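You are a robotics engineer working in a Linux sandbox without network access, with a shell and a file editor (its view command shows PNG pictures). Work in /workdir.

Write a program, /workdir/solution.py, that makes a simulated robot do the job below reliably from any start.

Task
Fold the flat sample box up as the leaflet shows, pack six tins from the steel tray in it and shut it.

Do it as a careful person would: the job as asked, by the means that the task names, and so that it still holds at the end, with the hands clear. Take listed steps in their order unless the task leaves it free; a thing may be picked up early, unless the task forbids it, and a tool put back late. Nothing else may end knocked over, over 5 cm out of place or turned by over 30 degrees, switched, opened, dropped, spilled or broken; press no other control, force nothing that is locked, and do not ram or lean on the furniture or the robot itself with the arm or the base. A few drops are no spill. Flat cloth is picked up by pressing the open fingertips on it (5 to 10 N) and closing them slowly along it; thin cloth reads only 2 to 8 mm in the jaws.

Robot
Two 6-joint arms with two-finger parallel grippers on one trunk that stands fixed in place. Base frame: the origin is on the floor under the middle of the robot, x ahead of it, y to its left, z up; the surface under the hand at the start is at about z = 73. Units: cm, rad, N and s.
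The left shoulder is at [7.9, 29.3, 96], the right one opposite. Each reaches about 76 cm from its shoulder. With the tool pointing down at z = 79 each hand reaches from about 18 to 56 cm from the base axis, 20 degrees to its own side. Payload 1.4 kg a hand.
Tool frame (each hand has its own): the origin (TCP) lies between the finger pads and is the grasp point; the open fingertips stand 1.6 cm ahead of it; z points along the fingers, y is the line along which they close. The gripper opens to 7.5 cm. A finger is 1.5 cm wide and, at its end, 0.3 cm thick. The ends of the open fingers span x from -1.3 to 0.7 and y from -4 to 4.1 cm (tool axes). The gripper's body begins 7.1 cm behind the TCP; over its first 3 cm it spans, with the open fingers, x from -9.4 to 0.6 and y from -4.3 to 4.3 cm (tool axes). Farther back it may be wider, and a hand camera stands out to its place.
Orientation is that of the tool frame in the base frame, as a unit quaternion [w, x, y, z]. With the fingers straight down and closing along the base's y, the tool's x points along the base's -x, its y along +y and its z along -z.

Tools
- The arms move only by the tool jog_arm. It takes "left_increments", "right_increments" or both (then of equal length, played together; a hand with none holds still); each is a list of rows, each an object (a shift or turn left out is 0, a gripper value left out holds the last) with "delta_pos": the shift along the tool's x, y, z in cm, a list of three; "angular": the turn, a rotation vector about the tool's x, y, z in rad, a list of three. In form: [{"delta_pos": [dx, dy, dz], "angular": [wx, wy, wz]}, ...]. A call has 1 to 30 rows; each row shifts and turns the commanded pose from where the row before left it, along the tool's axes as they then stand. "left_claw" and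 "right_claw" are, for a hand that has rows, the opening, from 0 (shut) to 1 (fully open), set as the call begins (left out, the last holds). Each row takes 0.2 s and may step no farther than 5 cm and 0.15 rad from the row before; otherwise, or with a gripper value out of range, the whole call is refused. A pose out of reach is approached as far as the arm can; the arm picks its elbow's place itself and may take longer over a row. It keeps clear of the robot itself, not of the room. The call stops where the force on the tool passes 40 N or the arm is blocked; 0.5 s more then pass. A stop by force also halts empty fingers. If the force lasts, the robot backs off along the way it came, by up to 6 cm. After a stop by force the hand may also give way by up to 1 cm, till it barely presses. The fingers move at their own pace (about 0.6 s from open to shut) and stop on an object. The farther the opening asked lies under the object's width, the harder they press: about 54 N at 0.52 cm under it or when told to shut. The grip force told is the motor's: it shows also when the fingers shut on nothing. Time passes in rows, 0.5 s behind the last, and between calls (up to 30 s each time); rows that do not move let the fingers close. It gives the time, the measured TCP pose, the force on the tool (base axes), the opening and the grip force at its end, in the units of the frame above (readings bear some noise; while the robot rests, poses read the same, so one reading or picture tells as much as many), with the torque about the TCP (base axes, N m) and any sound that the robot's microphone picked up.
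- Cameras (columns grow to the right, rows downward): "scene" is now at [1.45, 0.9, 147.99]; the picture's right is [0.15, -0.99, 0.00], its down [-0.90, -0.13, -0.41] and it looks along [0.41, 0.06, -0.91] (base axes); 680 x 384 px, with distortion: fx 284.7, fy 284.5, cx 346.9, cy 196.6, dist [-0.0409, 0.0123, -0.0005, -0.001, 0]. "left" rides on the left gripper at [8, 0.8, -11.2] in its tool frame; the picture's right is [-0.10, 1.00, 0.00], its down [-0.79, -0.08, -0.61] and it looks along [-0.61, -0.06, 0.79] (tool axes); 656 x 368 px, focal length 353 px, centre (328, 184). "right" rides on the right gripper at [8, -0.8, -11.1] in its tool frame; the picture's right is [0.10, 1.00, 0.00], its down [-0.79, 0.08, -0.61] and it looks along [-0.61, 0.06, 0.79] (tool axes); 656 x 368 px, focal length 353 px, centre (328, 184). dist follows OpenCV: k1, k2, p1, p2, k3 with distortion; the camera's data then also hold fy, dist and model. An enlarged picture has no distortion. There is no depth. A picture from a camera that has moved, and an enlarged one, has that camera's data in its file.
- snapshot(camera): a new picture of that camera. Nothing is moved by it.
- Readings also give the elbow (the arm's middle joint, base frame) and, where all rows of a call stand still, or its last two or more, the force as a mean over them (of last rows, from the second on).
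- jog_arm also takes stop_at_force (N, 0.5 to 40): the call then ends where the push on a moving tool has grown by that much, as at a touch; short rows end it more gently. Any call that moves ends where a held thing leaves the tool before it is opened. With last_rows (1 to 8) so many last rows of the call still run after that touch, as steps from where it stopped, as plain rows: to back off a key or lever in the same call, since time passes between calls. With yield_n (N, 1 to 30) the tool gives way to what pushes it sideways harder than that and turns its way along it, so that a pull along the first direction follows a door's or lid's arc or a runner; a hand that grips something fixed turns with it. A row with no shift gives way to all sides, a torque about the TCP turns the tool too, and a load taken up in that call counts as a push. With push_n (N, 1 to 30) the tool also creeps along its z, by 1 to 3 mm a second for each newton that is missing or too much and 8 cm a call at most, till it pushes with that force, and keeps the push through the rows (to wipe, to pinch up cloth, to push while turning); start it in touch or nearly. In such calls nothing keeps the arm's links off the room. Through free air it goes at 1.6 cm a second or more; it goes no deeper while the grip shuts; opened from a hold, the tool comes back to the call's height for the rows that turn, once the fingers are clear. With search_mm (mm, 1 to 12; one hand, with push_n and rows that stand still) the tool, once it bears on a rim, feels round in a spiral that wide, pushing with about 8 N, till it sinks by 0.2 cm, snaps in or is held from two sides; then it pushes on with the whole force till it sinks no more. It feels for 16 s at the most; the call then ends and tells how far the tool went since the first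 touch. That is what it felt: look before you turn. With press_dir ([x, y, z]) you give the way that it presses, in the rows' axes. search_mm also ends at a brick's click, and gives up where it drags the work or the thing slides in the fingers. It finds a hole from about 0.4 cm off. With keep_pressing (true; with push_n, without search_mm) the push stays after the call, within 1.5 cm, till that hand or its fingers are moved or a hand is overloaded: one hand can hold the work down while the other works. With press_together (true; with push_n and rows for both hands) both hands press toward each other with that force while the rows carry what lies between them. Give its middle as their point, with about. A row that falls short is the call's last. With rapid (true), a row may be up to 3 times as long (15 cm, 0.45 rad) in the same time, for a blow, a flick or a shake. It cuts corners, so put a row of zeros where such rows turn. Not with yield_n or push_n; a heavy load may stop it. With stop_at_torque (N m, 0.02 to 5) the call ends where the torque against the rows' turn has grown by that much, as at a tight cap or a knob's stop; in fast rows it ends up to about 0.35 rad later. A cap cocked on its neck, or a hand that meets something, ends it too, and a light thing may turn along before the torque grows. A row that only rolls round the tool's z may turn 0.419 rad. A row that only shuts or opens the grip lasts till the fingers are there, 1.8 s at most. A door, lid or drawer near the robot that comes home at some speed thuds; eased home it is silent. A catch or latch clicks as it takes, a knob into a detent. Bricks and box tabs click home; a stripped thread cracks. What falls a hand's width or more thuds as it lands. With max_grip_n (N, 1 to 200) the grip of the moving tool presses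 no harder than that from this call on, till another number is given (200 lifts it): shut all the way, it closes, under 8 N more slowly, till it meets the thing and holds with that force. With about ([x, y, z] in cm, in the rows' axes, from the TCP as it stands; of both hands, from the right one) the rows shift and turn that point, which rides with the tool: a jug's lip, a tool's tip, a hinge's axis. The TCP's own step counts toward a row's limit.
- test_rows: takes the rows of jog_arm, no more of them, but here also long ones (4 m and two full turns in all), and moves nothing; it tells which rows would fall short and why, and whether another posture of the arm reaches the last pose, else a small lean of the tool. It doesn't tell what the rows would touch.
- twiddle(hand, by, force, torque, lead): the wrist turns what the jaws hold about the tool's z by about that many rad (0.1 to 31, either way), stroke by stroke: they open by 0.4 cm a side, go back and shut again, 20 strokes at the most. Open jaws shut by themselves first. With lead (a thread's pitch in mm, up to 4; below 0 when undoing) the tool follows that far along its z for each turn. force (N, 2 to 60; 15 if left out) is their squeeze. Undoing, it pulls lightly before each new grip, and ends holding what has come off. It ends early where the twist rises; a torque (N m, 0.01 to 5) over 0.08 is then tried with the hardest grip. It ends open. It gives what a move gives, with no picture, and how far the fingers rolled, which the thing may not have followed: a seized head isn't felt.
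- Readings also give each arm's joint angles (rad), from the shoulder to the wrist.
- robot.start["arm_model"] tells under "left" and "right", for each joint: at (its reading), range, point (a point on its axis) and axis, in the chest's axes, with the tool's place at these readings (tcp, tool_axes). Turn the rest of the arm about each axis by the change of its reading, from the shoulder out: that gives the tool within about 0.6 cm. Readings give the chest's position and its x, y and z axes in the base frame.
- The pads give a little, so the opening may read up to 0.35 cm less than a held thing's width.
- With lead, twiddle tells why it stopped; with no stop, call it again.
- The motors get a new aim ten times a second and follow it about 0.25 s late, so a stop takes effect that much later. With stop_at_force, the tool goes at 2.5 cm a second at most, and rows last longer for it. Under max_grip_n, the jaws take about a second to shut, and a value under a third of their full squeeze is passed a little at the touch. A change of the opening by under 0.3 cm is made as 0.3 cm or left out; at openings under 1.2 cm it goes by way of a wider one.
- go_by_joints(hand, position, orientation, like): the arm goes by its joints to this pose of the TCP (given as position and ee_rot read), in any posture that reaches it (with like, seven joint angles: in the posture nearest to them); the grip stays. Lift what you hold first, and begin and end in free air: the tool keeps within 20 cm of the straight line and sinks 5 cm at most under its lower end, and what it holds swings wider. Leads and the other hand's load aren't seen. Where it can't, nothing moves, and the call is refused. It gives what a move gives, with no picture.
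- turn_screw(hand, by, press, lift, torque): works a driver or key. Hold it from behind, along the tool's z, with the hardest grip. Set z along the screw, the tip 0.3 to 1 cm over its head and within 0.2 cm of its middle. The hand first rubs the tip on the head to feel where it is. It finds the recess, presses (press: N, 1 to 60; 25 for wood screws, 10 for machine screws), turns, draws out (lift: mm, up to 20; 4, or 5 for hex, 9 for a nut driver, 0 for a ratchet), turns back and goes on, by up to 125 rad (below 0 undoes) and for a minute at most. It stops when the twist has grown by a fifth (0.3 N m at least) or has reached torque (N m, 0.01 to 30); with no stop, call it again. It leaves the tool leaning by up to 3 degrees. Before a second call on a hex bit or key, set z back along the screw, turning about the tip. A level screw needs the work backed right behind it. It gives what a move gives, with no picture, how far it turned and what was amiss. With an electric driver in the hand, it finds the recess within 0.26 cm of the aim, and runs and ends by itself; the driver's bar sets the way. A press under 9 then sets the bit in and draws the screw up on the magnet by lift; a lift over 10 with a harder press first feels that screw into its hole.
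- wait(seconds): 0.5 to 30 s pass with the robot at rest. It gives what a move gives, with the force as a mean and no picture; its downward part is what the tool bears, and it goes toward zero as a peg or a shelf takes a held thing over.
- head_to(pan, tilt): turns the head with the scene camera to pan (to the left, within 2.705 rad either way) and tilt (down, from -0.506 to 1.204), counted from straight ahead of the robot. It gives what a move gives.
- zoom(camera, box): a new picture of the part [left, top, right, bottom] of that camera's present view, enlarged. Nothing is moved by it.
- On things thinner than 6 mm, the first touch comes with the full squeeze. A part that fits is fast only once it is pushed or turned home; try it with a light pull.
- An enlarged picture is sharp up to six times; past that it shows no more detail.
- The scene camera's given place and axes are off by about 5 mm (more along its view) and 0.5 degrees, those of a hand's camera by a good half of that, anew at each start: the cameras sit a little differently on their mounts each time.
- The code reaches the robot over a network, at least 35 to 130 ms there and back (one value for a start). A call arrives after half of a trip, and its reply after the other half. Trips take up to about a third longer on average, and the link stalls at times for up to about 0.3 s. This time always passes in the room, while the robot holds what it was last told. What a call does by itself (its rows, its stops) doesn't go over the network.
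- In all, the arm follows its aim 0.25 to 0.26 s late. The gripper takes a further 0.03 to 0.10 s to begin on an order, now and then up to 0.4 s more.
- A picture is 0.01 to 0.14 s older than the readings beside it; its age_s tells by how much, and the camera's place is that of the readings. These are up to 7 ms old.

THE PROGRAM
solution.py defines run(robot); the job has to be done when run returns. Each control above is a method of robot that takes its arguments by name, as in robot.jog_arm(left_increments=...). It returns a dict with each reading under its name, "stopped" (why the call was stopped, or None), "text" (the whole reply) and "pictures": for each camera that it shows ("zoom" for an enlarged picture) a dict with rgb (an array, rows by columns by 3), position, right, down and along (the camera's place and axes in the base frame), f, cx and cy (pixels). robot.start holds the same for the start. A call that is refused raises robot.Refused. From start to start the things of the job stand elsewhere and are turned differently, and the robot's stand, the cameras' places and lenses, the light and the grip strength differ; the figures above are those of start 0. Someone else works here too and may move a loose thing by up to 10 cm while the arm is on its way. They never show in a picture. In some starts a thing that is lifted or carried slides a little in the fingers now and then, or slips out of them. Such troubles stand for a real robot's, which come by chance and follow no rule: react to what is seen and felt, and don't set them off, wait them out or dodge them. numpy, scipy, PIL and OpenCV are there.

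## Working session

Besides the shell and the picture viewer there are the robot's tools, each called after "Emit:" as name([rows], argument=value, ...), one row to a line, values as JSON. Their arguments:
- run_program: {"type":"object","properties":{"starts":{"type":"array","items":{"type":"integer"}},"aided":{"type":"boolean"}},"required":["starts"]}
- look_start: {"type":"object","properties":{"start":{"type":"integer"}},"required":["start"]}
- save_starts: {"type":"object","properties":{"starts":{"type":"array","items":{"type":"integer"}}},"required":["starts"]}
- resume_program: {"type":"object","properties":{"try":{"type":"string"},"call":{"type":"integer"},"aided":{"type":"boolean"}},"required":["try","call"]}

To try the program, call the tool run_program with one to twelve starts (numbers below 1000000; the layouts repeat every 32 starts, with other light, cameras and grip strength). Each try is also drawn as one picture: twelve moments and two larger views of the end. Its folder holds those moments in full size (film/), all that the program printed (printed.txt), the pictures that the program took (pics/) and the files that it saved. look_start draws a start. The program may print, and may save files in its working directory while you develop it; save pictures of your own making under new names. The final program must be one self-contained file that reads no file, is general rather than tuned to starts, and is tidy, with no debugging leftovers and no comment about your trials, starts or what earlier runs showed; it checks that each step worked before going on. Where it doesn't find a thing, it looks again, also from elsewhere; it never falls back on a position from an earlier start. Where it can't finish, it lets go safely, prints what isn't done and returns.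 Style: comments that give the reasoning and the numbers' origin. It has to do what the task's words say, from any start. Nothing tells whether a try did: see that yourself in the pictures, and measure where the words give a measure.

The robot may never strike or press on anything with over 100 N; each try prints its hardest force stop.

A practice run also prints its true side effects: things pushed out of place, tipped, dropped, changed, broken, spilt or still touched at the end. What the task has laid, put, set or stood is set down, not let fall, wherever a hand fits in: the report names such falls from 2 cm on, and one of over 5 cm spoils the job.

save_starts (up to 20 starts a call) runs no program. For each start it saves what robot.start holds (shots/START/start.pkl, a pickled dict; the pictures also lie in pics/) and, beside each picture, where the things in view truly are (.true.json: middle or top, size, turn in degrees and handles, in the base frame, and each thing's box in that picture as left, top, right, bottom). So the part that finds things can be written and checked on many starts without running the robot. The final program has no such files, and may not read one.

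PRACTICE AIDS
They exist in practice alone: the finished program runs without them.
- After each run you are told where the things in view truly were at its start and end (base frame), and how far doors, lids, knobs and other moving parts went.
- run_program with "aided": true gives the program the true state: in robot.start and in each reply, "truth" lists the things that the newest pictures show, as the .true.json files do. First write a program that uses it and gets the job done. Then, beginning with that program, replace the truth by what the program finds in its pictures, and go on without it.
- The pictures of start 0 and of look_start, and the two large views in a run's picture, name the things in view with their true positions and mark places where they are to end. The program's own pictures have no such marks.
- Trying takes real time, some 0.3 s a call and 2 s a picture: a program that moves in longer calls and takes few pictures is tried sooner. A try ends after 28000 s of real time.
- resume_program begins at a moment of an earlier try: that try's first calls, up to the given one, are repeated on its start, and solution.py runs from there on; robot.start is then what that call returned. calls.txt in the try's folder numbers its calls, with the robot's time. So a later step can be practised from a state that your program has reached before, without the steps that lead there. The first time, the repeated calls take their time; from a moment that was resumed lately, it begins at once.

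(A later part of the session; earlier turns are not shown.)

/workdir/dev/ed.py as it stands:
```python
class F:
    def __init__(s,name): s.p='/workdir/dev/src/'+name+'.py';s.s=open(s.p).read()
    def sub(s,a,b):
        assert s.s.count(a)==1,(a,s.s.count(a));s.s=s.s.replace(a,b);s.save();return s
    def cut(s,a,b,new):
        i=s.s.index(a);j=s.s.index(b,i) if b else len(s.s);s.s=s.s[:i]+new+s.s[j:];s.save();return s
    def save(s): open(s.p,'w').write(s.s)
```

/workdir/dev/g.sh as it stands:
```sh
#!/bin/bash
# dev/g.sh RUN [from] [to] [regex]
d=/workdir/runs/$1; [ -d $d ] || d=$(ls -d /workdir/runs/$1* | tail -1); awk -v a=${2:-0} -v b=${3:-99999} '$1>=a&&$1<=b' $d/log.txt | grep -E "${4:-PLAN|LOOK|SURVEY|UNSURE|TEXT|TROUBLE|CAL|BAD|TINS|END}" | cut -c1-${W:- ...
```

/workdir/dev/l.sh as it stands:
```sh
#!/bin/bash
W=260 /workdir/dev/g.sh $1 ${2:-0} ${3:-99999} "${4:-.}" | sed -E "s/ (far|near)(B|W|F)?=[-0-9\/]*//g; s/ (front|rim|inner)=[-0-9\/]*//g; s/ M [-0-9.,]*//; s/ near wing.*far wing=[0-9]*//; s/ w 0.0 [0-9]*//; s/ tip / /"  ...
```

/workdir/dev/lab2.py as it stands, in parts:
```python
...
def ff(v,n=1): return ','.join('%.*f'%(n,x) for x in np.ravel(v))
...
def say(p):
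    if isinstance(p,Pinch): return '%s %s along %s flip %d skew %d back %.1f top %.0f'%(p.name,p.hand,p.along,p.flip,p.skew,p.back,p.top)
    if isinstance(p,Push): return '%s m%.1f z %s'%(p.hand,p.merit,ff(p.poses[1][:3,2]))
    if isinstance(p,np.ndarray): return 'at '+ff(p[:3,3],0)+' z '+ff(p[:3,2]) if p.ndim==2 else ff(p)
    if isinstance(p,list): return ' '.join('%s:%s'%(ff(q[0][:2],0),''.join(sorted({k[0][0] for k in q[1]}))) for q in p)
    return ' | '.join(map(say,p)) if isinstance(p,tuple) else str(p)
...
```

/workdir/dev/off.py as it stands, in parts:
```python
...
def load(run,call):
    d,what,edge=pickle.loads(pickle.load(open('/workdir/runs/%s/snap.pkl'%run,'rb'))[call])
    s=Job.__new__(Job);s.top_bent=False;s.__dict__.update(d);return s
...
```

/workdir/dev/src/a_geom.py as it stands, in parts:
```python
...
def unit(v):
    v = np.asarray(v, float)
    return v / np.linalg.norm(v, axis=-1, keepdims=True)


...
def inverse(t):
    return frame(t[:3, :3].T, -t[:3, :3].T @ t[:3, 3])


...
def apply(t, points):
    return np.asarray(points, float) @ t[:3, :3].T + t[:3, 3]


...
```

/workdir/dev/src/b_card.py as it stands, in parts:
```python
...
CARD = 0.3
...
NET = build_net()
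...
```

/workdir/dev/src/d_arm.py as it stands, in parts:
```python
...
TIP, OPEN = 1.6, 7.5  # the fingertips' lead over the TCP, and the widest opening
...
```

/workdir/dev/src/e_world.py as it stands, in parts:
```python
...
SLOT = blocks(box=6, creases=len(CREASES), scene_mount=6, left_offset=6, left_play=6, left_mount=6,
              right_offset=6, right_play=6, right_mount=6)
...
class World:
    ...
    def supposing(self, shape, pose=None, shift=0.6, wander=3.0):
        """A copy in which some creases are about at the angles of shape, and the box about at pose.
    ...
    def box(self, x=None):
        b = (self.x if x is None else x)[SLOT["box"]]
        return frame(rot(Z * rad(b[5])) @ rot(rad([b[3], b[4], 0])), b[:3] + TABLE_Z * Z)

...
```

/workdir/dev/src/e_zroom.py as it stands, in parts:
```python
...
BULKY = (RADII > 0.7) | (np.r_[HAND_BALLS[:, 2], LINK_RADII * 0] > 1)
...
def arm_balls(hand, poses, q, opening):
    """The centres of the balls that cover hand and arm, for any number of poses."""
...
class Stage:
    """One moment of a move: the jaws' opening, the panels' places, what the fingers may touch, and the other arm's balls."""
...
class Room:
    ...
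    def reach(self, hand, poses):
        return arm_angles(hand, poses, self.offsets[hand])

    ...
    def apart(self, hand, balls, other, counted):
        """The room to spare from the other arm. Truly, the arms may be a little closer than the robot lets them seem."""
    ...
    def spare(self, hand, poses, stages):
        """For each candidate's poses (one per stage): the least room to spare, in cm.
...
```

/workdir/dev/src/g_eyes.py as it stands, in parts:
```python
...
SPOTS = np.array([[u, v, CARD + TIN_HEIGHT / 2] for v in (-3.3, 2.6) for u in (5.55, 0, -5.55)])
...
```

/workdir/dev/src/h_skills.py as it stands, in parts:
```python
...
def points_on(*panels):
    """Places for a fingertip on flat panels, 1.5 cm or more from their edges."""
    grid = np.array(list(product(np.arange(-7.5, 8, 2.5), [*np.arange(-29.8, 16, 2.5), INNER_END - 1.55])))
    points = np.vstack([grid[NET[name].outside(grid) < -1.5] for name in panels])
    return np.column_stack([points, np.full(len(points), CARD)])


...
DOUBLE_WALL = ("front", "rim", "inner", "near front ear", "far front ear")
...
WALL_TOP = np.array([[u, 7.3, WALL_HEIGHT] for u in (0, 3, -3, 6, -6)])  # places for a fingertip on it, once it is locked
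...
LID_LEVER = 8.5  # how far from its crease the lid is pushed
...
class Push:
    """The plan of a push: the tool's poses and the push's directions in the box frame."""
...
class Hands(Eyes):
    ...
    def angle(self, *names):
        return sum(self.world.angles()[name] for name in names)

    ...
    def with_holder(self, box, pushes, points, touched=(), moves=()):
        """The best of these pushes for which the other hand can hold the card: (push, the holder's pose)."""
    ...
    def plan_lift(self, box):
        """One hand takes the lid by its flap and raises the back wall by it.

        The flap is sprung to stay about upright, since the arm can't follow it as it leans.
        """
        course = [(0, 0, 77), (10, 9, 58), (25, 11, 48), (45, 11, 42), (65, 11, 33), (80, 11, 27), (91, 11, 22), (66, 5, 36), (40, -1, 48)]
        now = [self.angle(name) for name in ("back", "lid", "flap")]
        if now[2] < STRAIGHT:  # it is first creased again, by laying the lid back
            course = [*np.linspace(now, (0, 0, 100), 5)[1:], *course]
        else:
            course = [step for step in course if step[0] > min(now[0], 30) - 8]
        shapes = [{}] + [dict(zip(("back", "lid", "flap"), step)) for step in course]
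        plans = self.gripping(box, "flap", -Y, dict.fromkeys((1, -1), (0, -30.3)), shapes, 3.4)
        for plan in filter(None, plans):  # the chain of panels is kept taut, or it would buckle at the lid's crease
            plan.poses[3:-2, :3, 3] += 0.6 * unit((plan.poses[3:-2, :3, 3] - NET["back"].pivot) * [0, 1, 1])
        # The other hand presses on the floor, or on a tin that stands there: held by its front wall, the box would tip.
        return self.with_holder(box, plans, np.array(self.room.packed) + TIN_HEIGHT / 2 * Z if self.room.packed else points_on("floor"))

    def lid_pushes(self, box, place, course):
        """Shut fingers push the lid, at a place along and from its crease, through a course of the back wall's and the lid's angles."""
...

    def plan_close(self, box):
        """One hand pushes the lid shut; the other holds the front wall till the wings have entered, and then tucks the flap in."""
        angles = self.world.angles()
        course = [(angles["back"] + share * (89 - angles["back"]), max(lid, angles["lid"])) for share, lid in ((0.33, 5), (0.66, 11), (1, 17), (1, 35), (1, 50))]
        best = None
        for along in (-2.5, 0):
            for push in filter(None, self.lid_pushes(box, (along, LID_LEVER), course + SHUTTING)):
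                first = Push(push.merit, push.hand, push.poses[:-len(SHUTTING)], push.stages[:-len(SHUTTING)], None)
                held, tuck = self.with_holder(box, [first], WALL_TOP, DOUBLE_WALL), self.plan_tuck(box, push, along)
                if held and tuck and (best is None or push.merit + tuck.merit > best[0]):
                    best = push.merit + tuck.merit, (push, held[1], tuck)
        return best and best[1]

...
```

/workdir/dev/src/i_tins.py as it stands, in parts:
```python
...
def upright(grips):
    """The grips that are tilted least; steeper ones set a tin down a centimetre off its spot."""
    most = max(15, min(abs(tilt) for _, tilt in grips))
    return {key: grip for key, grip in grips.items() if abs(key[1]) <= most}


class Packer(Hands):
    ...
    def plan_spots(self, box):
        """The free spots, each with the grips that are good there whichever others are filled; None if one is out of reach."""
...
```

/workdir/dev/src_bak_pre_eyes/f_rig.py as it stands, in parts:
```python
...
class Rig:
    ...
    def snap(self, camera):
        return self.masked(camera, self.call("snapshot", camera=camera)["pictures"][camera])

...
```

```bash
cd /workdir; cat > dev/t2.py <<'E'
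exec(open('/workdir/dev/off.py').read())
import time
for run in sys.argv[1:]:
    S=pickle.load(open('/workdir/runs/%s/snap.pkl'%run,'rb'))
    k=[k for k in S if pickle.loads(S[k])[1].startswith('packing')][0]
    s=load(run,k);box=s.world.box();t=time.time()
    ALL=[]
    ob=s.best_push
    def bp(box,hand,poses,stages,normals,cost):
        if hand=='right':
            sp=s.room.spare(hand,poses,stages);print(np.round(sp,1))
            for i in np.flatnonzero(sp>0): ALL.append(Push(min(sp[i],1)-cost[i],hand,inverse(box)@poses[i],stages,None))
        return ob(box,hand,poses,stages,normals,cost)
    s.best_push=bp
    s.plan_lift(box)
    for plan in ALL:
        plan.poses[3:-2, :3, 3] += 0.6 * unit((plan.poses[3:-2, :3, 3] - NET["back"].pivot) * [0, 1, 1])
        r=s.with_holder(box,[plan],points_on('floor'))
        g=np.array([[u,v,CARD] for u in np.arange(-6,7,1.5) for v in np.arange(-4,4,0.7)])
        r2=s.with_holder(box,[plan],g)
        print('  ',say(plan),ff(plan.poses[1][:3,0]),'->',r and say(r[1]),'| fine',r2 and say(r2[1]))
    print(run,ff(s.world.x[SLOT['box']][[0,1,5]],0))
E
python3 dev/t2.py 074_start98 074_start100 074_start126 074_start109; grep -n "def unhold" -A14 dev/src/f_rig.py; grep -n "def park" -A14 dev/src/f_rig.py
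```

```text
[ -9.   -9.   -9.   -9.   -9.    0.8  -5.2   0.7 -20.5   0.7]
   right m0.3 z 0.0,0.2,-1.0 -1.0,-0.0,0.0 -> None | fine None
   right m-0.2 z 0.2,0.2,-1.0 -1.0,0.0,-0.2 -> None | fine None
   right m-0.6 z 0.4,0.2,-0.9 -0.9,0.1,-0.4 -> None | fine None
074_start98 39,-24,3
[ -9.   -9.   -9.   -9.   -9.   -1.2 -19.7   0.6 -36.7   0.5]
   right m-0.3 z 0.2,0.2,-1.0 -1.0,0.0,-0.2 -> None | fine None
   right m-0.7 z 0.4,0.2,-0.9 -0.9,0.1,-0.4 -> None | fine None
074_start100 43,-21,5
[ -9.   -9.   -9.   -9.   -9.   -1.3  -7.2   0.7 -15.6   0.7]
   right m-0.2 z 0.2,0.2,-1.0 -1.0,0.0,-0.2 -> None | fine None
   right m-0.6 z 0.4,0.2,-0.9 -0.9,0.1,-0.4 -> None | fine None
074_start126 40,-19,2
[ -9.   -9.   -9.   -9.   -9.   -0.1 -12.4   0.6 -28.7   0.6]
   right m-0.3 z 0.2,0.2,-1.0 -1.0,0.0,-0.2 -> None | fine at -6,1,2 z 0.3,-0.6,-0.7
   right m-0.7 z 0.4,0.2,-0.9 -0.9,0.1,-0.4 -> None | fine None
074_start109 41,-21,5
240:    def unhold(self, hand):
241-        if hand in self.held:
242-            pose = self.held.pop(hand)
243-            self.move(hand, [pose, shifted(pose, 3 * Z)], speed=8)
244-
245-    def draw_back(self, hand, pose):
246-        """Withdraw by 5 cm: along the fingers and up, or as nearly so as the arm can."""
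247-        inward = unit((arm_base(hand) - pose[:3, 3]) * [1, 1, 0])
248-        ends = [shifted(pose, 5 * unit(way)) for way in (0.4 * Z - pose[:3, 2], -pose[:3, 2], Z, Z + 0.6 * inward, Z - 0.6 * inward, Z + 1.5 * inward)]
249-        self.move(hand, max(ends, key=lambda end: min(self.room.reach(hand, end)[1], 0.05)), speed=7)
250-
251-    def park(self, hand):
252-        """Take a hand out of the way. Where the model knows no clear way from it, it first draws back."""
253-        self.unhold(hand)
254-        for _ in range(4):
251:    def park(self, hand):
252-        """Take a hand out of the way. Where the model knows no clear way from it, it first draws back."""
253-        self.unhold(hand)
254-        for _ in range(4):
255-            here = self.here(hand)
256-            if gap_between(here, PARKED[hand])[0] < 3:
257-                return
258-            with suppress(Trouble):
259-                if self.route(hand, PARKED[hand], self.world.opening[hand]) is not None:
260-                    return self.travel(hand, PARKED[hand])
261-                self.draw_back(hand, here)
262-        raise Trouble(f"no clear way to park the {hand} hand")
```

```bash
cd /workdir; cat > dev/t.py <<'E'
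exec(open('/workdir/dev/ed.py').read())
h=F('h_skills')
h.sub('''(65, 11, 33), (80, 11, 27), (91, 11, 22), (66, 5, 36), (40, -1, 48)]''','''(65, 11, 33), (TOPP, 11, 25), (62, 5, 37), (37, -1, 48)]''')
h.sub('''    def plan_close(self, box):
        """One hand pushes the lid shut; the other holds the front wall till the wings have entered, and then tucks the flap in."""
        angles = self.world.angles()
        course = [(angles["back"] + share * (89 - angles["back"]), max(lid, angles["lid"])) for share, lid in ((0.33, 5), (0.66, 11), (1, 17), (1, 35), (1, 50))]
        best = None
''','''    def rising(self, *beyond):
        """The course on which the back wall comes upright, while the lid's crease only springs, and the lid goes on to these angles."""
        back, steps = self.angle("back"), [(0.33, 5), (0.66, 11), (1, 17), *((1, lid) for lid in beyond)]
        return [(back + share * (89 - back), max(lid, self.angle("lid"))) for share, lid in steps]

    def plan_stand(self, box):
        """One hand pushes the leaning back wall up against its ears, while the other holds the front wall."""
        pushes = [push for along in (-2.5, 0) for push in self.lid_pushes(box, (along, LID_LEVER), self.rising(26))]
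        return self.with_holder(box, pushes, WALL_TOP, DOUBLE_WALL)

    def plan_close(self, box):
        """One hand pushes the lid shut; the other holds the front wall till the wings have entered, and then tucks the flap in."""
        course, best = self.rising(35, 50), None
''')
E
python3 dev/t.py; cat > dev/t2.py <<'E'
exec(open('/workdir/dev/off.py').read())
import time
for run in sys.argv[1:]:
    S=pickle.load(open('/workdir/runs/%s/snap.pkl'%run,'rb'))
    k=[k for k in S if pickle.loads(S[k])[1].startswith('packing')][0]
    s=load(run,k);box=s.world.box();t=time.time();print(run,ff(s.world.x[SLOT['box']][[0,1,5]],0))
    for TOPP in (88,86,84):
        p=s.plan_lift(box);print('  LIFT',TOPP,say(p) if p else None)
    for back in (32,35):
        s.world=s.world.supposing({'back':back,'lid':0,'flap':47},box);p=s.plan_stand(box);print('  STAND',back,say(p) if p else None)
    s.world=s.world.supposing({'back':47,'lid':5,'flap':47},box)
    r=s.plan_spots(box)
    print('  ',r and ' '.join('%s:%s'%(ff(q[0][:2],0),'%s%d/%.1f'%(lambda u:max(((k[0][0],k[1],v[0]) for k,v in u.items()),key=lambda e:e[2]))(upright(q[1]))) for q in r))
    s.room.packed=list(SPOTS);s.room.loose=[]
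    p=s.plan_close(box);print('  CLOSE',say(p) if p else None)
E
(python3 dev/t2.py 074_start98 074_start100 074_start103 074_start109 074_start110 074_start112 > /tmp/a.txt 2>&1 & python3 dev/t2.py 074_start116 074_start117 074_start122 074_start123 074_start126 074_start127 > /tmp/b.txt 2>&1; wait); cat /tmp/a.txt /tmp/b.txt
```

```text
074_start98 39,-24,3
  LIFT 88 None
  LIFT 86 right m0.1 z 0.0,0.2,-1.0 | at -0,1,2 z 0.3,-0.6,-0.7
  LIFT 84 right m0.1 z 0.0,0.2,-1.0 | at -0,1,2 z 0.3,-0.6,-0.7
  STAND 32 None
  STAND 35 right m-0.8 z 0.5,0.7,-0.5 | at 0,8,7 z 0.2,-0.4,-0.9
   6,-3:r-28/-0.4 0,-3:r0/0.2 -6,-3:r0/0.2 6,3:r-28/-0.5 0,3:r0/-0.1 -6,3:r0/-0.1
  CLOSE right m0.4 z 0.3,0.7,-0.7 | at 0,8,7 z -0.0,-0.7,-0.7 | left m0.2 z -0.0,-0.3,-1.0
074_start100 43,-21,5
  LIFT 88 None
  LIFT 86 right m-0.4 z 0.2,0.2,-1.0 | at -3,1,2 z 0.3,-0.6,-0.7
  LIFT 84 right m-0.4 z 0.2,0.2,-1.0 | at -5,3,2 z 0.4,-0.3,-0.9
  STAND 32 None
  STAND 35 right m-0.8 z 0.5,0.7,-0.5 | at 0,8,7 z -0.0,-0.5,-0.9
   6,-3:r-28/-0.5 0,-3:r0/0.2 -6,-3:r0/0.2 6,3:r-28/-0.5 0,3:r0/-0.1 -6,3:r0/-0.1
  CLOSE right m0.3 z 0.3,0.7,-0.7 | at 3,8,7 z -0.1,-0.7,-0.7 | left m0.1 z 0.3,-0.2,-1.0
074_start103 43,-21,6
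  LIFT 88 right m-0.4 z 0.2,0.2,-1.0 | at -5,1,2 z 0.3,-0.6,-0.7
  LIFT 86 right m-0.4 z 0.2,0.2,-1.0 | at -3,1,2 z 0.3,-0.6,-0.7
  LIFT 84 right m-0.4 z 0.2,0.2,-1.0 | at -0,1,2 z 0.3,-0.6,-0.7
  STAND 32 None
  STAND 35 right m-0.8 z 0.5,0.7,-0.5 | at 0,8,7 z -0.1,-0.5,-0.9
   False
  CLOSE right m-0.1 z 0.3,0.7,-0.7 | at -0,8,7 z -0.1,-0.7,-0.7 | left m0.2 z -0.0,-0.3,-1.0
074_start109 41,-21,5
  LIFT 88 right m-0.4 z -0.0,0.2,-1.0 | at -3,1,2 z 0.3,-0.6,-0.7
  LIFT 86 right m0.0 z -0.0,0.2,-1.0 | at -0,1,2 z 0.3,-0.6,-0.7
  LIFT 84 right m0.0 z -0.0,0.2,-1.0 | at -5,-4,2 z 0.3,-0.6,-0.7
  STAND 32 None
  STAND 35 right m-0.8 z 0.5,0.7,-0.5 | at 0,8,7 z -0.0,-0.5,-0.9
   6,-3:r-28/-0.5 0,-3:r0/0.2 -6,-3:r0/0.2 6,3:r-28/-0.5 0,3:r0/-0.1 -6,3:r0/-0.1
  CLOSE right m0.4 z 0.3,0.7,-0.7 | at 3,8,7 z -0.1,-0.7,-0.7 | left m0.4 z 0.3,-0.2,-1.0
074_start110 40,-22,1
  LIFT 88 None
  LIFT 86 None
  LIFT 84 right m0.1 z 0.0,0.2,-1.0 | at -0,1,2 z 0.3,-0.6,-0.7
  STAND 32 None
  STAND 35 right m-0.8 z 0.5,0.7,-0.5 | at -3,7,7 z 0.1,-0.2,-1.0
   6,-3:r-15/-0.3 0,-3:r0/0.2 -6,-3:r0/0.1 6,3:r-28/-0.5 0,3:r0/-0.1 -6,3:r0/-0.1
  CLOSE right m0.4 z 0.3,0.7,-0.7 | at 0,8,7 z -0.0,-0.7,-0.7 | left m0.2 z -0.0,-0.3,-1.0
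074_start112 41,-24,3
  LIFT 88 right m-0.6 z 0.2,0.2,-1.0 | at -3,1,2 z 0.3,-0.6,-0.7
  LIFT 86 right m-0.6 z 0.2,0.2,-1.0 | at -0,1,2 z 0.3,-0.6,-0.7
  LIFT 84 right m-0.6 z 0.2,0.2,-1.0 | at -0,1,2 z 0.3,-0.6,-0.7
  STAND 32 None
  STAND 35 right m-0.8 z 0.5,0.7,-0.5 | at 0,8,7 z -0.0,-0.5,-0.9
   6,-3:r-28/-0.5 0,-3:r0/0.2 -6,-3:r0/0.1 6,3:r-28/-0.5 0,3:r0/-0.1 -6,3:r0/-0.1
  CLOSE right m-0.2 z 0.5,0.6,-0.6 | at 0,8,7 z -0.0,-0.7,-0.7 | left m0.1 z 0.3,-0.3,-0.9
074_start116 43,-22,5
  LIFT 88 None
  LIFT 86 right m-0.3 z 0.2,0.2,-1.0 | at -3,1,2 z 0.3,-0.6,-0.7
  LIFT 84 right m-0.3 z 0.2,0.2,-1.0 | at -0,3,2 z 0.5,-0.4,-0.7
  STAND 32 None
  STAND 35 right m-0.8 z 0.5,0.7,-0.5 | at 0,8,7 z 0.2,-0.5,-0.9
   6,-3:r-28/-0.5 0,-3:r0/0.2 -6,-3:r0/0.2 6,3:r-28/-0.5 0,3:r0/-0.1 -6,3:r0/-0.1
  CLOSE right m-0.2 z 0.5,0.6,-0.6 | at 3,8,7 z -0.1,-0.7,-0.7 | left m0.1 z 0.3,-0.3,-0.9
074_start117 40,-23,4
  LIFT 88 None
  LIFT 86 right m0.1 z 0.0,0.2,-1.0 | at -0,1,2 z 0.3,-0.6,-0.7
  LIFT 84 right m0.1 z 0.0,0.2,-1.0 | at -0,1,2 z 0.3,-0.6,-0.7
  STAND 32 None
  STAND 35 right m-0.8 z 0.5,0.7,-0.5 | at 0,8,7 z -0.0,-0.5,-0.9
   6,-3:r-28/-0.5 0,-3:r0/0.2 -6,-3:r0/0.1 6,3:r-28/-0.5 0,3:r0/-0.1 -6,3:r0/-0.1
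  CLOSE right m-0.0 z 0.3,0.7,-0.7 | at 0,8,7 z -0.0,-0.7,-0.7 | left m0.2 z -0.0,-0.3,-1.0
074_start122 41,-21,1
  LIFT 88 right m-0.3 z 0.2,0.2,-1.0 | at -3,1,2 z 0.3,-0.6,-0.7
  LIFT 86 right m-0.3 z 0.2,0.2,-1.0 | at -0,1,2 z 0.3,-0.6,-0.7
  LIFT 84 right m0.1 z -0.0,0.2,-1.0 | at -2,1,2 z -0.0,-0.7,-0.7
  STAND 32 right m-0.6 z 0.3,0.8,-0.6 | at -3,7,7 z 0.1,-0.2,-1.0
  STAND 35 right m-0.4 z 0.3,0.8,-0.6 | at -3,7,7 z 0.1,-0.2,-1.0
   6,-3:r-15/-0.3 0,-3:r0/0.2 -6,-3:r0/0.2 6,3:r-28/-0.5 0,3:r0/-0.1 -6,3:r0/-0.1
  CLOSE right m0.4 z 0.3,0.7,-0.7 | at 0,8,7 z -0.0,-0.7,-0.7 | left m0.4 z 0.3,-0.2,-1.0
074_start123 44,-21,6
  LIFT 88 None
  LIFT 86 None
  LIFT 84 right m-0.4 z 0.2,0.2,-1.0 | at -3,1,2 z 0.3,-0.6,-0.7
  STAND 32 None
  STAND 35 right m-0.8 z 0.5,0.7,-0.5 | at 0,8,7 z 0.2,-0.5,-0.9
   6,-3:r-28/-0.5 0,-3:r0/0.2 -6,-3:r0/0.2 6,3:r-28/-0.6 0,3:r0/-0.1 -6,3:r0/-0.1
  CLOSE right m-0.2 z 0.5,0.6,-0.6 | at 3,8,7 z -0.1,-0.7,-0.7 | left m-0.9 z 0.3,-0.3,-0.9
074_start126 40,-19,2
  LIFT 88 None
  LIFT 86 right m-0.3 z 0.2,0.2,-1.0 | at -7,-4,2 z -0.0,-0.7,-0.7
  LIFT 84 right m-0.2 z -0.0,0.2,-1.0 | at -5,-4,2 z 0.3,-0.6,-0.7
  STAND 32 right m-0.6 z 0.3,0.8,-0.6 | at 0,7,7 z 0.1,-0.2,-1.0
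  STAND 35 right m-0.3 z 0.3,0.8,-0.6 | at 0,7,7 z 0.1,-0.2,-1.0
   6,-3:r-15/-0.3 0,-3:r0/0.2 -6,-3:r0/0.2 6,3:r-28/-0.5 0,3:r0/-0.1 -6,3:r0/-0.1
  CLOSE right m0.4 z 0.3,0.7,-0.7 | at 0,8,7 z -0.0,-0.7,-0.7 | left m0.5 z 0.0,-0.3,-1.0
074_start127 40,-20,5
  LIFT 88 None
  LIFT 86 right m0.1 z -0.0,0.2,-1.0 | at -3,1,2 z 0.3,-0.6,-0.7
  LIFT 84 right m0.1 z -0.0,0.2,-1.0 | at -0,1,2 z 0.3,-0.6,-0.7
  STAND 32 None
  STAND 35 right m-0.8 z 0.5,0.7,-0.5 | at -3,7,7 z 0.1,-0.2,-1.0
   6,-3:r-28/-0.5 0,-3:r0/0.2 -6,-3:r0/0.2 6,3:r-28/-0.5 0,3:r0/-0.1 -6,3:r0/-0.1
  CLOSE right m0.4 z 0.3,0.7,-0.7 | at 3,8,7 z -0.1,-0.7,-0.7 | left m0.5 z 0.0,-0.3,-1.0
```

```bash
cd /workdir; cat > dev/t.py <<'E'
exec(open('/workdir/dev/ed.py').read())
h=F('h_skills')
h.sub('''(65, 11, 33), (TOPP, 11, 25), (62, 5, 37), (37, -1, 48)]''','''(65, 11, 33), (80, 11, 27), (91, 11, 22), (66, 5, 36), (40, -1, 48)]''')
E
python3 dev/t.py; cat > dev/t2.py <<'E'
exec(open('/workdir/dev/off.py').read())
import time
for run in sys.argv[1:]:
    S=pickle.load(open('/workdir/runs/%s/snap.pkl'%run,'rb'))
    k=[k for k in S if pickle.loads(S[k])[1].startswith('packing')][0]
    s=load(run,k);box=s.world.box();t=time.time();print(run,ff(s.world.x[SLOT['box']][[0,1,5]],0))
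    old=s.choose
    def choose(hand,poses,stages,cost,batch=250):
        if stages[0].other is not None:
            stages=[Stage(0,stages[0].frames,stages[0].touched,stages[0].other[-1:]),*stages[1:]]
        r=old(hand,poses,stages,cost,batch)
        if stages[0].other is not None and r:
            P=poses[[r[1]]];q=s.room.reach(hand,P)[0]
            print('     spare %.1f card %.1f apart %.1f'%(s.room.spare(hand,P,stages)[0],s.room.spare(hand,P,[Stage(0,a.frames,a.touched) for a in stages])[0],s.room.apart(hand,arm_balls(hand,P[:,1],q[:,1],0),stages[1].other,BULKY)[0]),'tip',ff(apply(inverse(box)@P[0,1],TIP*Z)),end='')
        return r
    s.choose=choose
    p=s.plan_lift(box);print('  LIFT',say(p) if p else None)
    po=points_on
    points_on=lambda *a:np.array([[u,v,CARD] for u in np.arange(-6,7,1.5) for v in np.arange(-4,3,0.7)])
    p=s.plan_lift(box);print('  FINE',say(p) if p else None)
    points_on=po
E
(python3 dev/t2.py 074_start98 074_start100 074_start103 074_start109 074_start110 074_start112 > /tmp/a.txt 2>&1 & python3 dev/t2.py 074_start116 074_start117 074_start122 074_start123 074_start126 074_start127 > /tmp/b.txt 2>&1; wait); cat /tmp/a.txt /tmp/b.txt; for r in 074_start100 074_start98 074_start126; do n=$(grep -m1 'STEP shutting' runs/$r/log.txt | cut -d' ' -f1); echo $r; dev/l.sh $r $n $((n+24)) ; done
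```

```text
074_start98 39,-24,3
     spare 0.7 card 0.7 apart 0.9 tip 0.2,-0.3,0.8  LIFT right m0.1 z 0.0,0.2,-1.0 | at -0,1,2 z 0.3,-0.6,-0.7
     spare 0.7 card 0.7 apart 0.9 tip 0.2,-0.3,0.8  FINE right m0.1 z 0.0,0.2,-1.0 | at -0,1,2 z 0.3,-0.6,-0.7
074_start100 43,-21,5
     spare 0.3 card 0.5 apart 0.3 tip 0.1,-0.3,0.8  LIFT right m-0.4 z 0.2,0.2,-1.0 | at -0,1,2 z 0.3,-0.6,-0.7
     spare 0.5 card 0.5 apart 0.6 tip -1.4,-0.3,0.8  FINE right m-0.4 z 0.2,0.2,-1.0 | at -2,1,2 z 0.3,-0.6,-0.7
074_start103 43,-21,6
     spare 0.5 card 0.5 apart 0.7 tip 0.1,-0.4,0.8  LIFT right m-0.4 z 0.2,0.2,-1.0 | at -0,1,2 z 0.3,-0.6,-0.7
     spare 0.5 card 0.5 apart 0.7 tip 0.1,-0.4,0.8  FINE right m-0.4 z 0.2,0.2,-1.0 | at -0,1,2 z 0.3,-0.6,-0.7
074_start109 41,-21,5
     spare 0.6 card 0.6 apart 0.8 tip 0.1,-0.3,0.8  LIFT right m-0.4 z 0.2,0.2,-1.0 | at -0,1,2 z 0.3,-0.6,-0.7
     spare 0.6 card 0.6 apart 0.8 tip 0.1,-0.3,0.8  FINE right m-0.4 z 0.2,0.2,-1.0 | at -0,1,2 z 0.3,-0.6,-0.7
074_start110 40,-22,1
     spare 0.4 card 1.0 apart 0.4 tip -5.0,-0.3,0.8  LIFT right m-0.3 z 0.2,0.2,-1.0 | at -5,1,2 z -0.0,-0.7,-0.7
     spare 0.4 card 0.4 apart 0.4 tip 0.2,0.4,0.8  FINE right m-0.3 z 0.2,0.2,-1.0 | at -0,1,2 z 0.3,-0.6,-0.7
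074_start112 41,-24,3
     spare 0.7 card 0.7 apart 1.6 tip 0.2,-0.3,0.8  LIFT right m-0.6 z 0.2,0.2,-1.0 | at -0,1,2 z 0.3,-0.6,-0.7
     spare 0.8 card 0.8 apart 1.1 tip 0.2,-1.0,0.8  FINE right m-0.6 z 0.2,0.2,-1.0 | at -0,-0,2 z 0.3,-0.6,-0.7
074_start116 43,-22,5
     spare 0.3 card 0.5 apart 0.3 tip 0.1,-0.3,0.8  LIFT right m-0.3 z 0.2,0.2,-1.0 | at -0,1,2 z 0.3,-0.6,-0.7
     spare 0.3 card 0.5 apart 0.3 tip 0.1,-0.3,0.8  FINE right m-0.3 z 0.2,0.2,-1.0 | at -0,1,2 z 0.3,-0.6,-0.7
074_start117 40,-23,4
     spare 0.4 card 0.6 apart 0.4 tip 0.1,-0.3,0.8  LIFT right m0.1 z 0.0,0.2,-1.0 | at -0,1,2 z 0.3,-0.6,-0.7
     spare 0.6 card 0.6 apart 0.6 tip -1.4,-0.3,0.8  FINE right m0.1 z 0.0,0.2,-1.0 | at -2,1,2 z 0.3,-0.6,-0.7
074_start122 41,-21,1
     spare 0.8 card 0.8 apart 1.2 tip 0.2,-0.3,0.8  LIFT right m-0.3 z 0.2,0.2,-1.0 | at -0,1,2 z 0.3,-0.6,-0.7
     spare 0.8 card 0.8 apart 1.2 tip 0.2,-0.3,0.8  FINE right m-0.3 z 0.2,0.2,-1.0 | at -0,1,2 z 0.3,-0.6,-0.7
074_start123 44,-21,6
  LIFT None
     spare 0.2 card 0.3 apart 0.2 tip -2.9,0.4,0.8  FINE right m-0.4 z 0.2,0.2,-1.0 | at -3,1,2 z 0.3,-0.6,-0.7
074_start126 40,-19,2
     spare 0.7 card 0.7 apart 0.7 tip -4.4,-5.0,0.7  LIFT right m-0.3 z 0.2,0.2,-1.0 | at -5,-4,2 z 0.3,-0.6,-0.7
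     spare 0.4 card 0.4 apart 1.0 tip -3.9,-4.2,0.7  FINE right m-0.3 z 0.2,0.2,-1.0 | at -4,-3,2 z 0.3,-0.6,-0.7
074_start127 40,-20,5
     spare 0.2 card 0.6 apart 0.2 tip 0.1,-0.3,0.8  LIFT right m-0.4 z 0.2,0.2,-1.0 | at -0,1,2 z 0.3,-0.6,-0.7
     spare 0.2 card 0.6 apart 0.2 tip 0.1,-0.3,0.8  FINE right m-0.4 z 0.2,0.2,-1.0 | at -0,1,2 z 0.3,-0.6,-0.7
074_start100
763 TINS 6 edge 35.0 tray 48,18,95 stand ['74,-49,97,1'] loose 0 packed ['-0.3,2.2', '5.7,2.2', '5.2,-3.7', '-5.8,2.3', '-5.8,-3.3', '-0.4,-3.5']
763 STEP shutting the lid t=1176 real=2161
763 PLAN right m-0.5 z 0.2,0.2,-1.0 | at -1,3,4 z 0.3,-0.6,-0.7
765 l -0.8,1.9,5.5 z 0.27,-0.60,-0.75 e -0.1,0.2,-0.3 F 1,-3,-1
766 check l 122/139 w0/240 s109 box 43.2,-20.9,5.6  flap=54
767 l -0.6,1.6,3.0 z 0.27,-0.60,-0.75 e -0.0,0.2,-0.3 F -3,6,3
768 l -0.5,1.2,2.7 z 0.28,-0.61,-0.74 e 0.1,-0.1,0.1 F -3,6,4
769 l -0.4,1.0,2.7 z 0.28,-0.62,-0.73 e 0.2,-0.3,0.4 F -3,4,6
770 l -0.2,0.9,2.6 z 0.29,-0.62,-0.73 e 0.4,-0.5,0.7 F -3,5,7
771 l -0.8,1.7,1.6 z 0.27,-0.60,-0.75 e 3.9,-5.5,5.1 F -0,-0,20
772 r 0.3,-31.0,4.7 z 0.20,0.22,-0.95 e -0.0,-0.1,0.1 F -6,7,0 w 3.35 0
773 check r 55/62 w0/205 s49 box 43.1,-21.0,4.9  flap=55
774 r 0.3,-28.7,1.6 z 0.20,0.22,-0.95 e -0.0,-0.2,0.2 F 3,-3,0 w 3.35 0
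775 r 0.3,-28.5,1.2 z 0.21,0.22,-0.95 e -0.1,-0.2,0.1 F 7,-5,-3 w 3.35 0
776 r 0.3,-27.2,2.0 z 0.20,0.23,-0.95 e 0.0,0.0,0.1 F -5,1,0 w 0.23 55
777 r 0.1,-3.3,21.0 z 0.18,-0.53,-0.83 e -0.3,0.1,-0.2 F -11,-8,-9 w 0.23 28
778 r 0.1,-3.4,20.9 z 0.19,-0.54,-0.82 e -0.4,0.2,-0.5 F -0,-3,-8 w 0.23 29
779 r 0.4,-22.5,14.4 z 0.21,0.05,-0.98 e 0.1,0.1,0.2 F -6,5,-1 w 0.23 29
780 r 0.3,-22.7,14.4 z 0.21,0.06,-0.98 e 0.0,-0.0,0.2 F -3,2,-1 w 2.03 0
781 r 0.5,-22.8,18.2 z 0.20,0.06,-0.98 e 0.2,0.1,-0.0 F -2,2,-3 w 2.03 0
782 l -0.6,1.7,4.9 z 0.28,-0.60,-0.75 e -0.1,0.2,-0.4 F 3,-5,-2
784 l -7.5,60.0,24.4 z -0.00,0.01,-1.00 e 0.5,0.1,0.0 F 4,1,2
785 r -13.1,-23.9,24.4 z 0.00,0.00,-1.00 e 0.1,0.1,0.1 F -2,3,-3 w 2.03 0
787 SURVEY  216/230 w0/520 s207 box 43.2,-20.7,5.9  back=38 flap=47
787 TINS 6 edge 35.0 tray 48,18,95 stand ['74,-49,97,1'] loose 0 packed ['-0.3,2.2', '5.7,2.2', '5.2,-3.7', '-5.8,2.3', '-5.8,-3.3', '-0.4,-3.5']
787 STEP shutting the lid t=1224 real=2262
787 PLAN right m-0.4 z 0.3,0.7,-0.7 | at -0,8,7 z -0.1,-0.7,-0.7 | left m0.3 z 0.3,-0.2,-1.0
074_start98
865 TINS 6 edge 24.5 tray 44,30,46 stand ['62,-49,93,5'] loose 0 packed ['5.0,-3.1', '5.5,2.6', '-5.6,-3.2', '0.1,2.5', '-0.4,-3.0', '-5.5,2.5']
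865 STEP shutting the lid t=1256 real=2249
865 PLAN right m0.1 z 0.0,0.2,-1.0 | at -1,3,4 z 0.3,-0.6,-0.7
867 l 0.1,2.6,6.0 z 0.31,-0.59,-0.74 e 0.4,0.6,0.2 F -0,2,2
868 l -0.3,1.7,5.9 z 0.30,-0.60,-0.74 e 0.1,-0.2,0.1 F -3,8,2
869 check l 103/120 w0/222 s90 box 39.1,-23.9,3.0  flap=57
870 l -0.2,1.6,3.2 z 0.30,-0.59,-0.75 e -0.1,-0.1,-0.1 F -2,6,2
871 l -0.2,1.6,2.7 z 0.30,-0.60,-0.74 e -0.1,-0.1,0.1 F -1,4,2
872 l -0.0,1.4,2.7 z 0.31,-0.60,-0.74 e 0.0,-0.3,0.4 F -2,4,3
873 l 0.2,1.1,2.6 z 0.32,-0.61,-0.73 e 0.2,-0.5,0.8 F -0,1,4
874 l 0.3,0.9,2.6 z 0.32,-0.62,-0.72 e 0.3,-0.7,1.1 F -1,4,6
875 l -0.3,1.7,1.4 z 0.29,-0.60,-0.75 e 3.7,-5.6,5.8 F -1,1,22
876 r 0.0,-30.4,4.7 z -0.00,0.22,-0.98 e -0.0,0.1,-0.1 F -7,7,1 w 3.36 0
877 check r 54/61 w0/237 s48 box 39.0,-23.7,2.9  flap=58
878 r -0.0,-28.3,1.3 z -0.00,0.23,-0.97 e 0.0,0.0,-0.1 F 2,-3,-1 w 3.36 0
879 r 0.0,-28.2,1.4 z 0.00,0.23,-0.97 e 0.0,0.2,-0.2 F 4,-5,-1 w 3.36 0
880 r 0.0,-27.4,1.8 z -0.00,0.23,-0.97 e 0.0,-0.1,-0.2 F 1,-1,0 w 0.36 3
881 r -0.0,-3.1,20.7 z -0.00,-0.53,-0.85 e -0.0,0.3,-0.5 F -11,-8,-11 w 0.22 31
882 r 0.0,-3.2,21.0 z 0.00,-0.55,-0.83 e -0.1,0.5,-0.6 F -3,-4,-9 w 0.24 31
883 r 0.1,-22.5,14.1 z -0.00,0.06,-1.00 e 0.0,0.1,0.0 F -7,4,-1 w 0.22 31
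884 r 0.0,-22.5,14.2 z -0.00,0.06,-1.00 e 0.0,0.1,0.0 F 0,0,1 w 2.04 0
885 r 0.1,-22.7,17.9 z -0.00,0.06,-1.00 e 0.1,0.1,-0.3 F 0,1,-2 w 2.04 0
886 l -0.1,1.4,4.6 z 0.30,-0.59,-0.74 e -0.1,-0.1,-0.4 F 2,-5,-3
888 l -5.7,62.1,24.3 z -0.00,0.00,-1.00 e 0.2,0.1,-0.1 F -4,-1,-2
889 r -8.0,-21.7,24.2 z 0.01,0.01,-1.00 e 0.2,0.2,-0.2 F 5,-3,2 w 2.04 0
074_start126
721 TINS 6 edge 24.0 tray 37,2,180 stand ['62,-61,93,-12'] loose 0 packed ['5.4,-3.6', '5.7,2.4', '-5.4,2.4', '0.1,2.3', '-5.5,-3.5', '-0.2,-3.7']
721 STEP shutting the lid t=1070 real=1890
721 PLAN right m-0.3 z 0.2,0.2,-1.0 | at -1,3,4 z 0.3,-0.6,-0.7
723 l -0.7,1.5,5.8 z 0.31,-0.60,-0.74 e -0.5,-0.2,-0.0 F -0,0,1
724 check l 109/127 w0/234 s95 box 39.6,-19.5,2.1  flap=56
725 l -0.6,1.4,3.3 z 0.31,-0.60,-0.74 e -0.5,-0.0,-0.1 F -3,5,1
726 l -0.6,1.3,2.7 z 0.31,-0.60,-0.74 e -0.5,-0.1,0.1 F 0,2,3
727 l -0.5,1.1,2.7 z 0.31,-0.61,-0.73 e -0.3,-0.3,0.4 F -1,1,4
728 l -0.3,1.0,2.7 z 0.32,-0.61,-0.72 e -0.2,-0.5,0.7 F -2,5,5
729 l -0.2,0.9,2.6 z 0.32,-0.62,-0.72 e -0.1,-0.6,0.9 F -4,5,7
730 l -0.6,1.4,1.8 z 0.32,-0.60,-0.73 e 3.5,-5.6,5.3 F 2,-4,18
731 r 0.1,-30.7,5.0 z 0.21,0.22,-0.95 e -0.3,-0.1,0.1 F 4,-3,-0 w 3.36 0
732 check r 55/59 w0/194 s51 box 39.6,-19.8,2.2  flap=56
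733 r 0.3,-28.5,1.8 z 0.21,0.21,-0.95 e -0.0,-0.1,0.3 F -1,-0,1 w 3.36 0
734 r 0.1,-28.4,1.5 z 0.21,0.22,-0.95 e -0.2,-0.2,0.3 F -4,4,2 w 3.36 0
735 r 0.2,-27.4,1.9 z 0.21,0.22,-0.95 e -0.1,-0.0,-0.0 F 2,-3,-1 w 0.22 51
736 r 0.1,-3.2,20.8 z 0.20,-0.53,-0.82 e -0.2,0.2,-0.4 F -8,-9,-10 w 0.22 33
737 r 0.1,-3.3,21.0 z 0.20,-0.54,-0.82 e -0.4,0.4,-0.5 F -6,-7,-10 w 0.22 33
738 r 0.1,-22.5,14.4 z 0.21,0.06,-0.98 e -0.2,0.1,0.1 F -6,4,-1 w 0.22 33
739 r 0.1,-22.6,14.3 z 0.21,0.05,-0.98 e -0.2,-0.0,0.1 F 1,0,0 w 2.02 0
740 r 0.2,-22.8,18.1 z 0.21,0.05,-0.98 e -0.1,0.0,-0.1 F 3,-1,-1 w 2.02 0
741 l -0.4,1.7,5.0 z 0.31,-0.60,-0.74 e -0.4,-0.0,-0.1 F 3,-6,-4
743 l -7.5,58.2,24.0 z 0.00,-0.00,-1.00 e -0.1,0.2,-0.4 F 4,0,0
744 r -8.9,-25.8,24.4 z -0.00,0.00,-1.00 e -0.3,0.1,-0.0 F 1,0,-2 w 2.02 0
```

```bash
cd /workdir; for r in runs/04[5-9]* runs/05[0-7]*; do echo $r $(grep -oE "back[ =:'][^ ]* ?[-0-9./]*" $r/log.txt 2>/dev/null | grep -vE "ear" | uniq | tail -14 | tr '\n' ' ' | cut -c1-230); done; tail -50 runs/054*/log.txt | cut -c1-220
```

```text
runs/045_start10 back': 15.9
runs/046_start10
runs/047_start10
runs/048_start10 back': back': 43.7 back': 64.5 back': 85.1 back': 90.6 back': 84.5 back': 90.5 back': 86.7
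runs/049_start10 back': back': 90.5 back': 86.5
runs/050_start10 back': 86.5 back': 83.6
runs/051_start10
runs/052_start10 back': 51.6 back': back': 11.6 back': back': 11.6
runs/053_start10 back': 90.5 back':
runs/054_start10 back': 54.8 back': 75.3 back': 90.5 back': back': 90.4 back': 90.2 back': 89.6 back': 89.8 back': 90.5 back': 89.2 back': 86.3 back': 86.6 back': 88.2 back': 87.8
runs/055_start12
runs/056_start12 back 2.1 back 2.2 back 2.7 back 4.2 back 4.5 back 2.1 back 2.2 back 2.9 back 4.2 back 4.4
runs/057_start11 back 2.1 back 2.2 back 2.7 back 4.7 back 2.1 back 2.2 back 2.5 back 2.7 back 4.0 back 4.3
runs/057_start3 back 2.1 back 2.2 back 2.4 back 3.6 back 4.4 back 2.1 back 2.2 back 2.7 back 4.1 back 4.4
748 r tip -3.1,-21.3,6.3 z 0.49,0.68,-0.54 e -0.6,-0.1,0.3 F -0,-2,1 M -0.01,0.05,0.08 w 0.0 25
749 r tip -2.4,-15.4,10.8 z 0.50,0.69,-0.53 e -0.5,-0.2,-0.1 F 2,-6,-3 M -0.03,0.01,0.06 w 0.0 24
750 PEEK 39.1,-25.0,3.0 {'rim': 86.5, 'front': 89.4, 'inner': 92.6, 'lid': 2.2, 'near wing': 92.7, 'flap': 46.7, 'back': 54.8, 'far wing': 94.2}
751 r tip -2.5,-10.9,13.2 z 0.50,0.68,-0.53 e -0.4,-0.2,-0.1 F 2,-6,-2 M -0.08,0.06,0.03 w 0.0 25
752 PEEK 39.1,-25.0,3.0 {'rim': 86.5, 'front': 89.4, 'inner': 92.6, 'lid': 3.8, 'near wing': 92.7, 'flap': 46.7, 'back': 75.3, 'near back ear': 90.0}
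753 r tip -2.4,-5.9,13.6 z 0.51,0.67,-0.55 e -0.2,-0.2,-0.0 F 2,-6,-1 M 0.05,-0.05,0.04 w 0.0 24
754 PEEK 39.1,-25.0,3.0 {'rim': 86.5, 'front': 89.5, 'inner': 92.6, 'lid': 14.3, 'near wing': 92.7, 'flap': 46.7, 'back': 90.5, 'near back ear': 90.1}
755 r tip -2.4,-3.5,12.4 z 0.50,0.60,-0.62 e -0.1,-0.2,-0.0 F 2,-5,-1 M 0.01,0.03,0.03 w 0.0 24
756 PEEK 39.1,-25.0,3.0 {'rim': 86.5, 'front': 89.4, 'inner': 92.6, 'lid': 32.4, 'near wing': 92.7, 'flap': 46.7, 'near back ear': 90.1, 'back': 90.5}
757 r tip -2.4,-1.8,11.2 z 0.50,0.56,-0.66 e 0.0,-0.4,0.1 F 4,-5,-1 M 0.07,-0.01,0.02 w 0.0 24
758 PEEK 39.1,-25.0,3.0 {'rim': 86.6, 'front': 89.4, 'inner': 92.6, 'lid': 47.0, 'near wing': 92.7, 'flap': 46.7, 'near back ear': 90.1, 'back': 90.5}
759 l tip 0.1,13.3,7.1 z -0.03,-0.66,-0.75 e -0.1,0.0,-0.1 F 5,-6,-3 M 0.07,0.04,0.07 w 0.0 37
760 PEEK 39.1,-25.0,3.0 {'lid': 47.0, 'near wing': 92.7, 'rim': 86.6, 'front': 89.4, 'flap': 46.7, 'inner': 92.6, 'near back ear': 90.1, 'back': 90.5}
761 r tip -2.6,-0.5,9.7 z 0.50,0.52,-0.70 e -0.1,-0.2,0.3 F -0,-2,4 M 0.03,0.02,0.08 w 0.0 25
762 PEEK 39.0,-24.8,2.0 {'lid': 59.2, 'near wing': 92.7, 'rim': 86.5, 'flap': 46.7, 'front': 89.4, 'inner': 92.6, 'near': 89.0, 'near back ear': 90.1}
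763 l tip -2.1,12.7,7.9 z 0.26,-0.18,-0.95 e 0.0,0.1,0.0 F -1,-0,-1 M -0.04,-0.01,-0.05 w 0.0 37
764 LOOK before tuck True 13/20 box 38.5,-25.0,-0.0,-0.0,0.0,2.9 true 39.0,-24.8,2.0 {'front': (90, 89.4), 'rim': (87, 86.5), 'inner': (92, 92.6), 'back': (91, 90.5), 'lid': (60, 59.3), 'flap': (46, 46.7), 'far': (89, No
764 MARK before tuck
765 l tip -2.1,10.0,8.1 z 0.26,-0.17,-0.95 e 0.0,-0.1,0.2 F -4,8,-0 M -0.09,0.00,-0.06 w 0.0 37
766 l tip -2.2,9.3,7.8 z 0.26,-0.14,-0.96 e 0.0,0.7,-0.1 F -5,13,-1 M -0.11,0.03,-0.03 w 0.0 38
767 l tip -2.2,9.2,7.8 z 0.25,-0.14,-0.96 e -0.0,1.3,-0.4 F -5,12,-1 M -0.13,-0.06,-0.07 w 0.0 37
768 PEEK 39.0,-24.8,2.0 {'lid': 59.3, 'flap': 54.2, 'rim': 86.5, 'near wing': 92.7, 'front': 89.4, 'inner': 92.6, 'near': 89.0, 'near back ear': 90.1, 'back': 90.4}
769 l tip -2.2,8.5,6.9 z 0.25,-0.14,-0.96 e -0.1,2.0,-0.7 F -7,17,-2 M -0.11,-0.15,-0.02 w 0.0 38
770 PEEK 39.0,-24.8,2.0 {'lid': 59.5, 'rim': 86.5, 'flap': 71.4, 'front': 89.4, 'inner': 92.6, 'near wing': 92.7, 'near': 89.0, 'near back ear': 90.1, 'back': 90.2}
771 l tip -2.2,7.0,6.5 z 0.26,-0.17,-0.95 e -0.2,1.9,-0.8 F 7,-8,-1 M 0.08,-0.00,-0.06 w 0.0 38
772 PEEK 39.0,-24.8,2.0 {'rim': 86.5, 'lid': 60.1, 'flap': 95.4, 'inner': 92.6, 'front': 89.4, 'near wing': 92.7, 'near back ear': 90.1, 'near': 89.0, 'back': 89.6}
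773 l tip -2.2,6.5,6.3 z 0.26,-0.17,-0.95 e -0.2,1.9,-0.8 F -6,16,-2 M -0.08,-0.04,-0.08 w 0.0 37
774 PEEK 39.0,-24.8,2.0 {'rim': 86.5, 'lid': 59.8, 'flap': 101.3, 'inner': 92.6, 'front': 89.4, 'near wing': 92.7, 'near back ear': 90.1, 'near': 89.0, 'back': 89.8}
776 r tip -2.4,-0.2,9.3 z 0.50,0.50,-0.71 e 0.1,-0.1,0.6 F -0,-7,8 M 0.06,0.05,0.03 w 0.0 25
776 l tip -2.1,6.5,5.9 z 0.26,-0.16,-0.95 e -0.2,2.0,-0.8 F -4,13,-3 M -0.11,-0.05,-0.04 w 0.0 37
777 PEEK 39.2,-24.8,2.0 {'rim': 86.5, 'flap': 104.7, 'lid': 62.2, 'inner': 92.6, 'front': 89.4, 'near wing': 92.7, 'near': 89.0, 'back': 90.5}
778 r tip -2.4,-0.1,8.5 z 0.51,0.47,-0.72 e 0.3,-0.0,0.7 F -2,-5,9 M 0.05,0.08,0.05 w 0.0 25
778 l tip -2.2,6.7,5.8 z 0.25,-0.15,-0.96 e -0.2,2.2,-0.9 F -5,14,-3 M -0.09,-0.17,-0.00 w 0.0 38
779 PEEK 39.2,-24.8,2.0 {'flap': 102.7, 'rim': 86.5, 'lid': 69.4, 'inner': 92.6, 'front': 89.4, 'near wing': 92.7, 'near': 89.0, 'back': 89.2}
780 r tip -2.3,-0.1,7.4 z 0.50,0.43,-0.75 e 0.5,-0.2,0.5 F -2,-6,9 M 0.01,0.04,0.00 w 0.0 25
780 l tip -2.2,6.4,5.7 z 0.25,-0.17,-0.95 e -0.3,2.2,-1.1 F -3,11,-5 M 0.24,0.03,-0.09 w 0.0 37
781 PEEK 39.2,-24.9,2.0 {'flap': 102.0, 'rim': 86.5, 'lid': 80.9, 'inner': 92.6, 'front': 89.4, 'near wing': 92.7, 'near': 89.0, 'back': 86.3}
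782 r tip -2.4,-0.1,7.5 z 0.50,0.43,-0.75 e 0.6,-0.4,0.3 F 4,-2,2 M -0.03,-0.03,-0.08 w 0.0 24
783 PEEK 39.2,-25.0,2.0 {'flap': 101.6, 'rim': 86.5, 'lid': 80.8, 'inner': 92.6, 'front': 89.4, 'near wing': 92.7, 'near': 89.0, 'back': 86.3}
785 l tip -2.1,10.3,8.8 z 0.26,-0.17,-0.95 e 0.1,-0.1,-0.0 F 5,-8,0 M -0.02,-0.02,0.06 w 0.0 37
786 PEEK 39.2,-25.0,2.0 {'lid': 81.0, 'flap': 92.2, 'rim': 86.5, 'near wing': 92.6, 'front': 89.4, 'near': 89.0, 'inner': 92.6, 'back': 86.3}
787 r tip -2.7,0.4,7.1 z 0.49,0.44,-0.75 e 0.4,-0.3,0.4 F 3,-2,1 M -0.02,0.02,-0.04 w 0.0 24
788 PEEK 39.0,-24.7,1.0 {'lid': 83.5, 'rim': 86.5, 'flap': 92.0, 'near wing': 92.6, 'near': 89.0, 'front': 89.4, 'inner': 92.6, 'back': 86.6}
789 r tip -2.7,0.7,5.7 z 0.50,0.44,-0.75 e 0.2,-0.2,0.4 F 0,-2,4 M 0.00,0.02,0.01 w 0.0 24
790 PEEK 39.0,-24.7,1.0 {'lid': 92.1, 'rim': 86.5, 'near wing': 92.6, 'near': 89.2, 'front': 89.4, 'flap': 87.8, 'inner': 92.6, 'back': 88.2, 'far': 89.2}
790 MARK down
791 r tip -2.9,0.5,8.6 z 0.49,0.44,-0.75 e -0.4,-0.1,-0.0 F -0,1,-4 M -0.02,-0.07,-0.02 w 0.0 25
792 PEEK 39.0,-24.7,1.0 {'lid': 92.8, 'rim': 86.5, 'front': 89.4, 'near wing': 92.6, 'flap': 86.9, 'inner': 92.6, 'near': 89.3, 'back': 87.8, 'far': 89.3}
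793 r tip -2.9,-4.5,17.6 z 0.49,0.44,-0.75 e -0.3,-0.1,-0.0 F 0,-1,-3 M -0.01,-0.04,0.02 w 0.0 25
794 PEEK 39.0,-24.7,1.0 {'rim': 86.5, 'front': 89.4, 'flap': 86.9, 'inner': 92.6, 'lid': 92.8, 'near wing': 92.6, 'near': 89.3, 'back': 87.8, 'far': 89.3}
```

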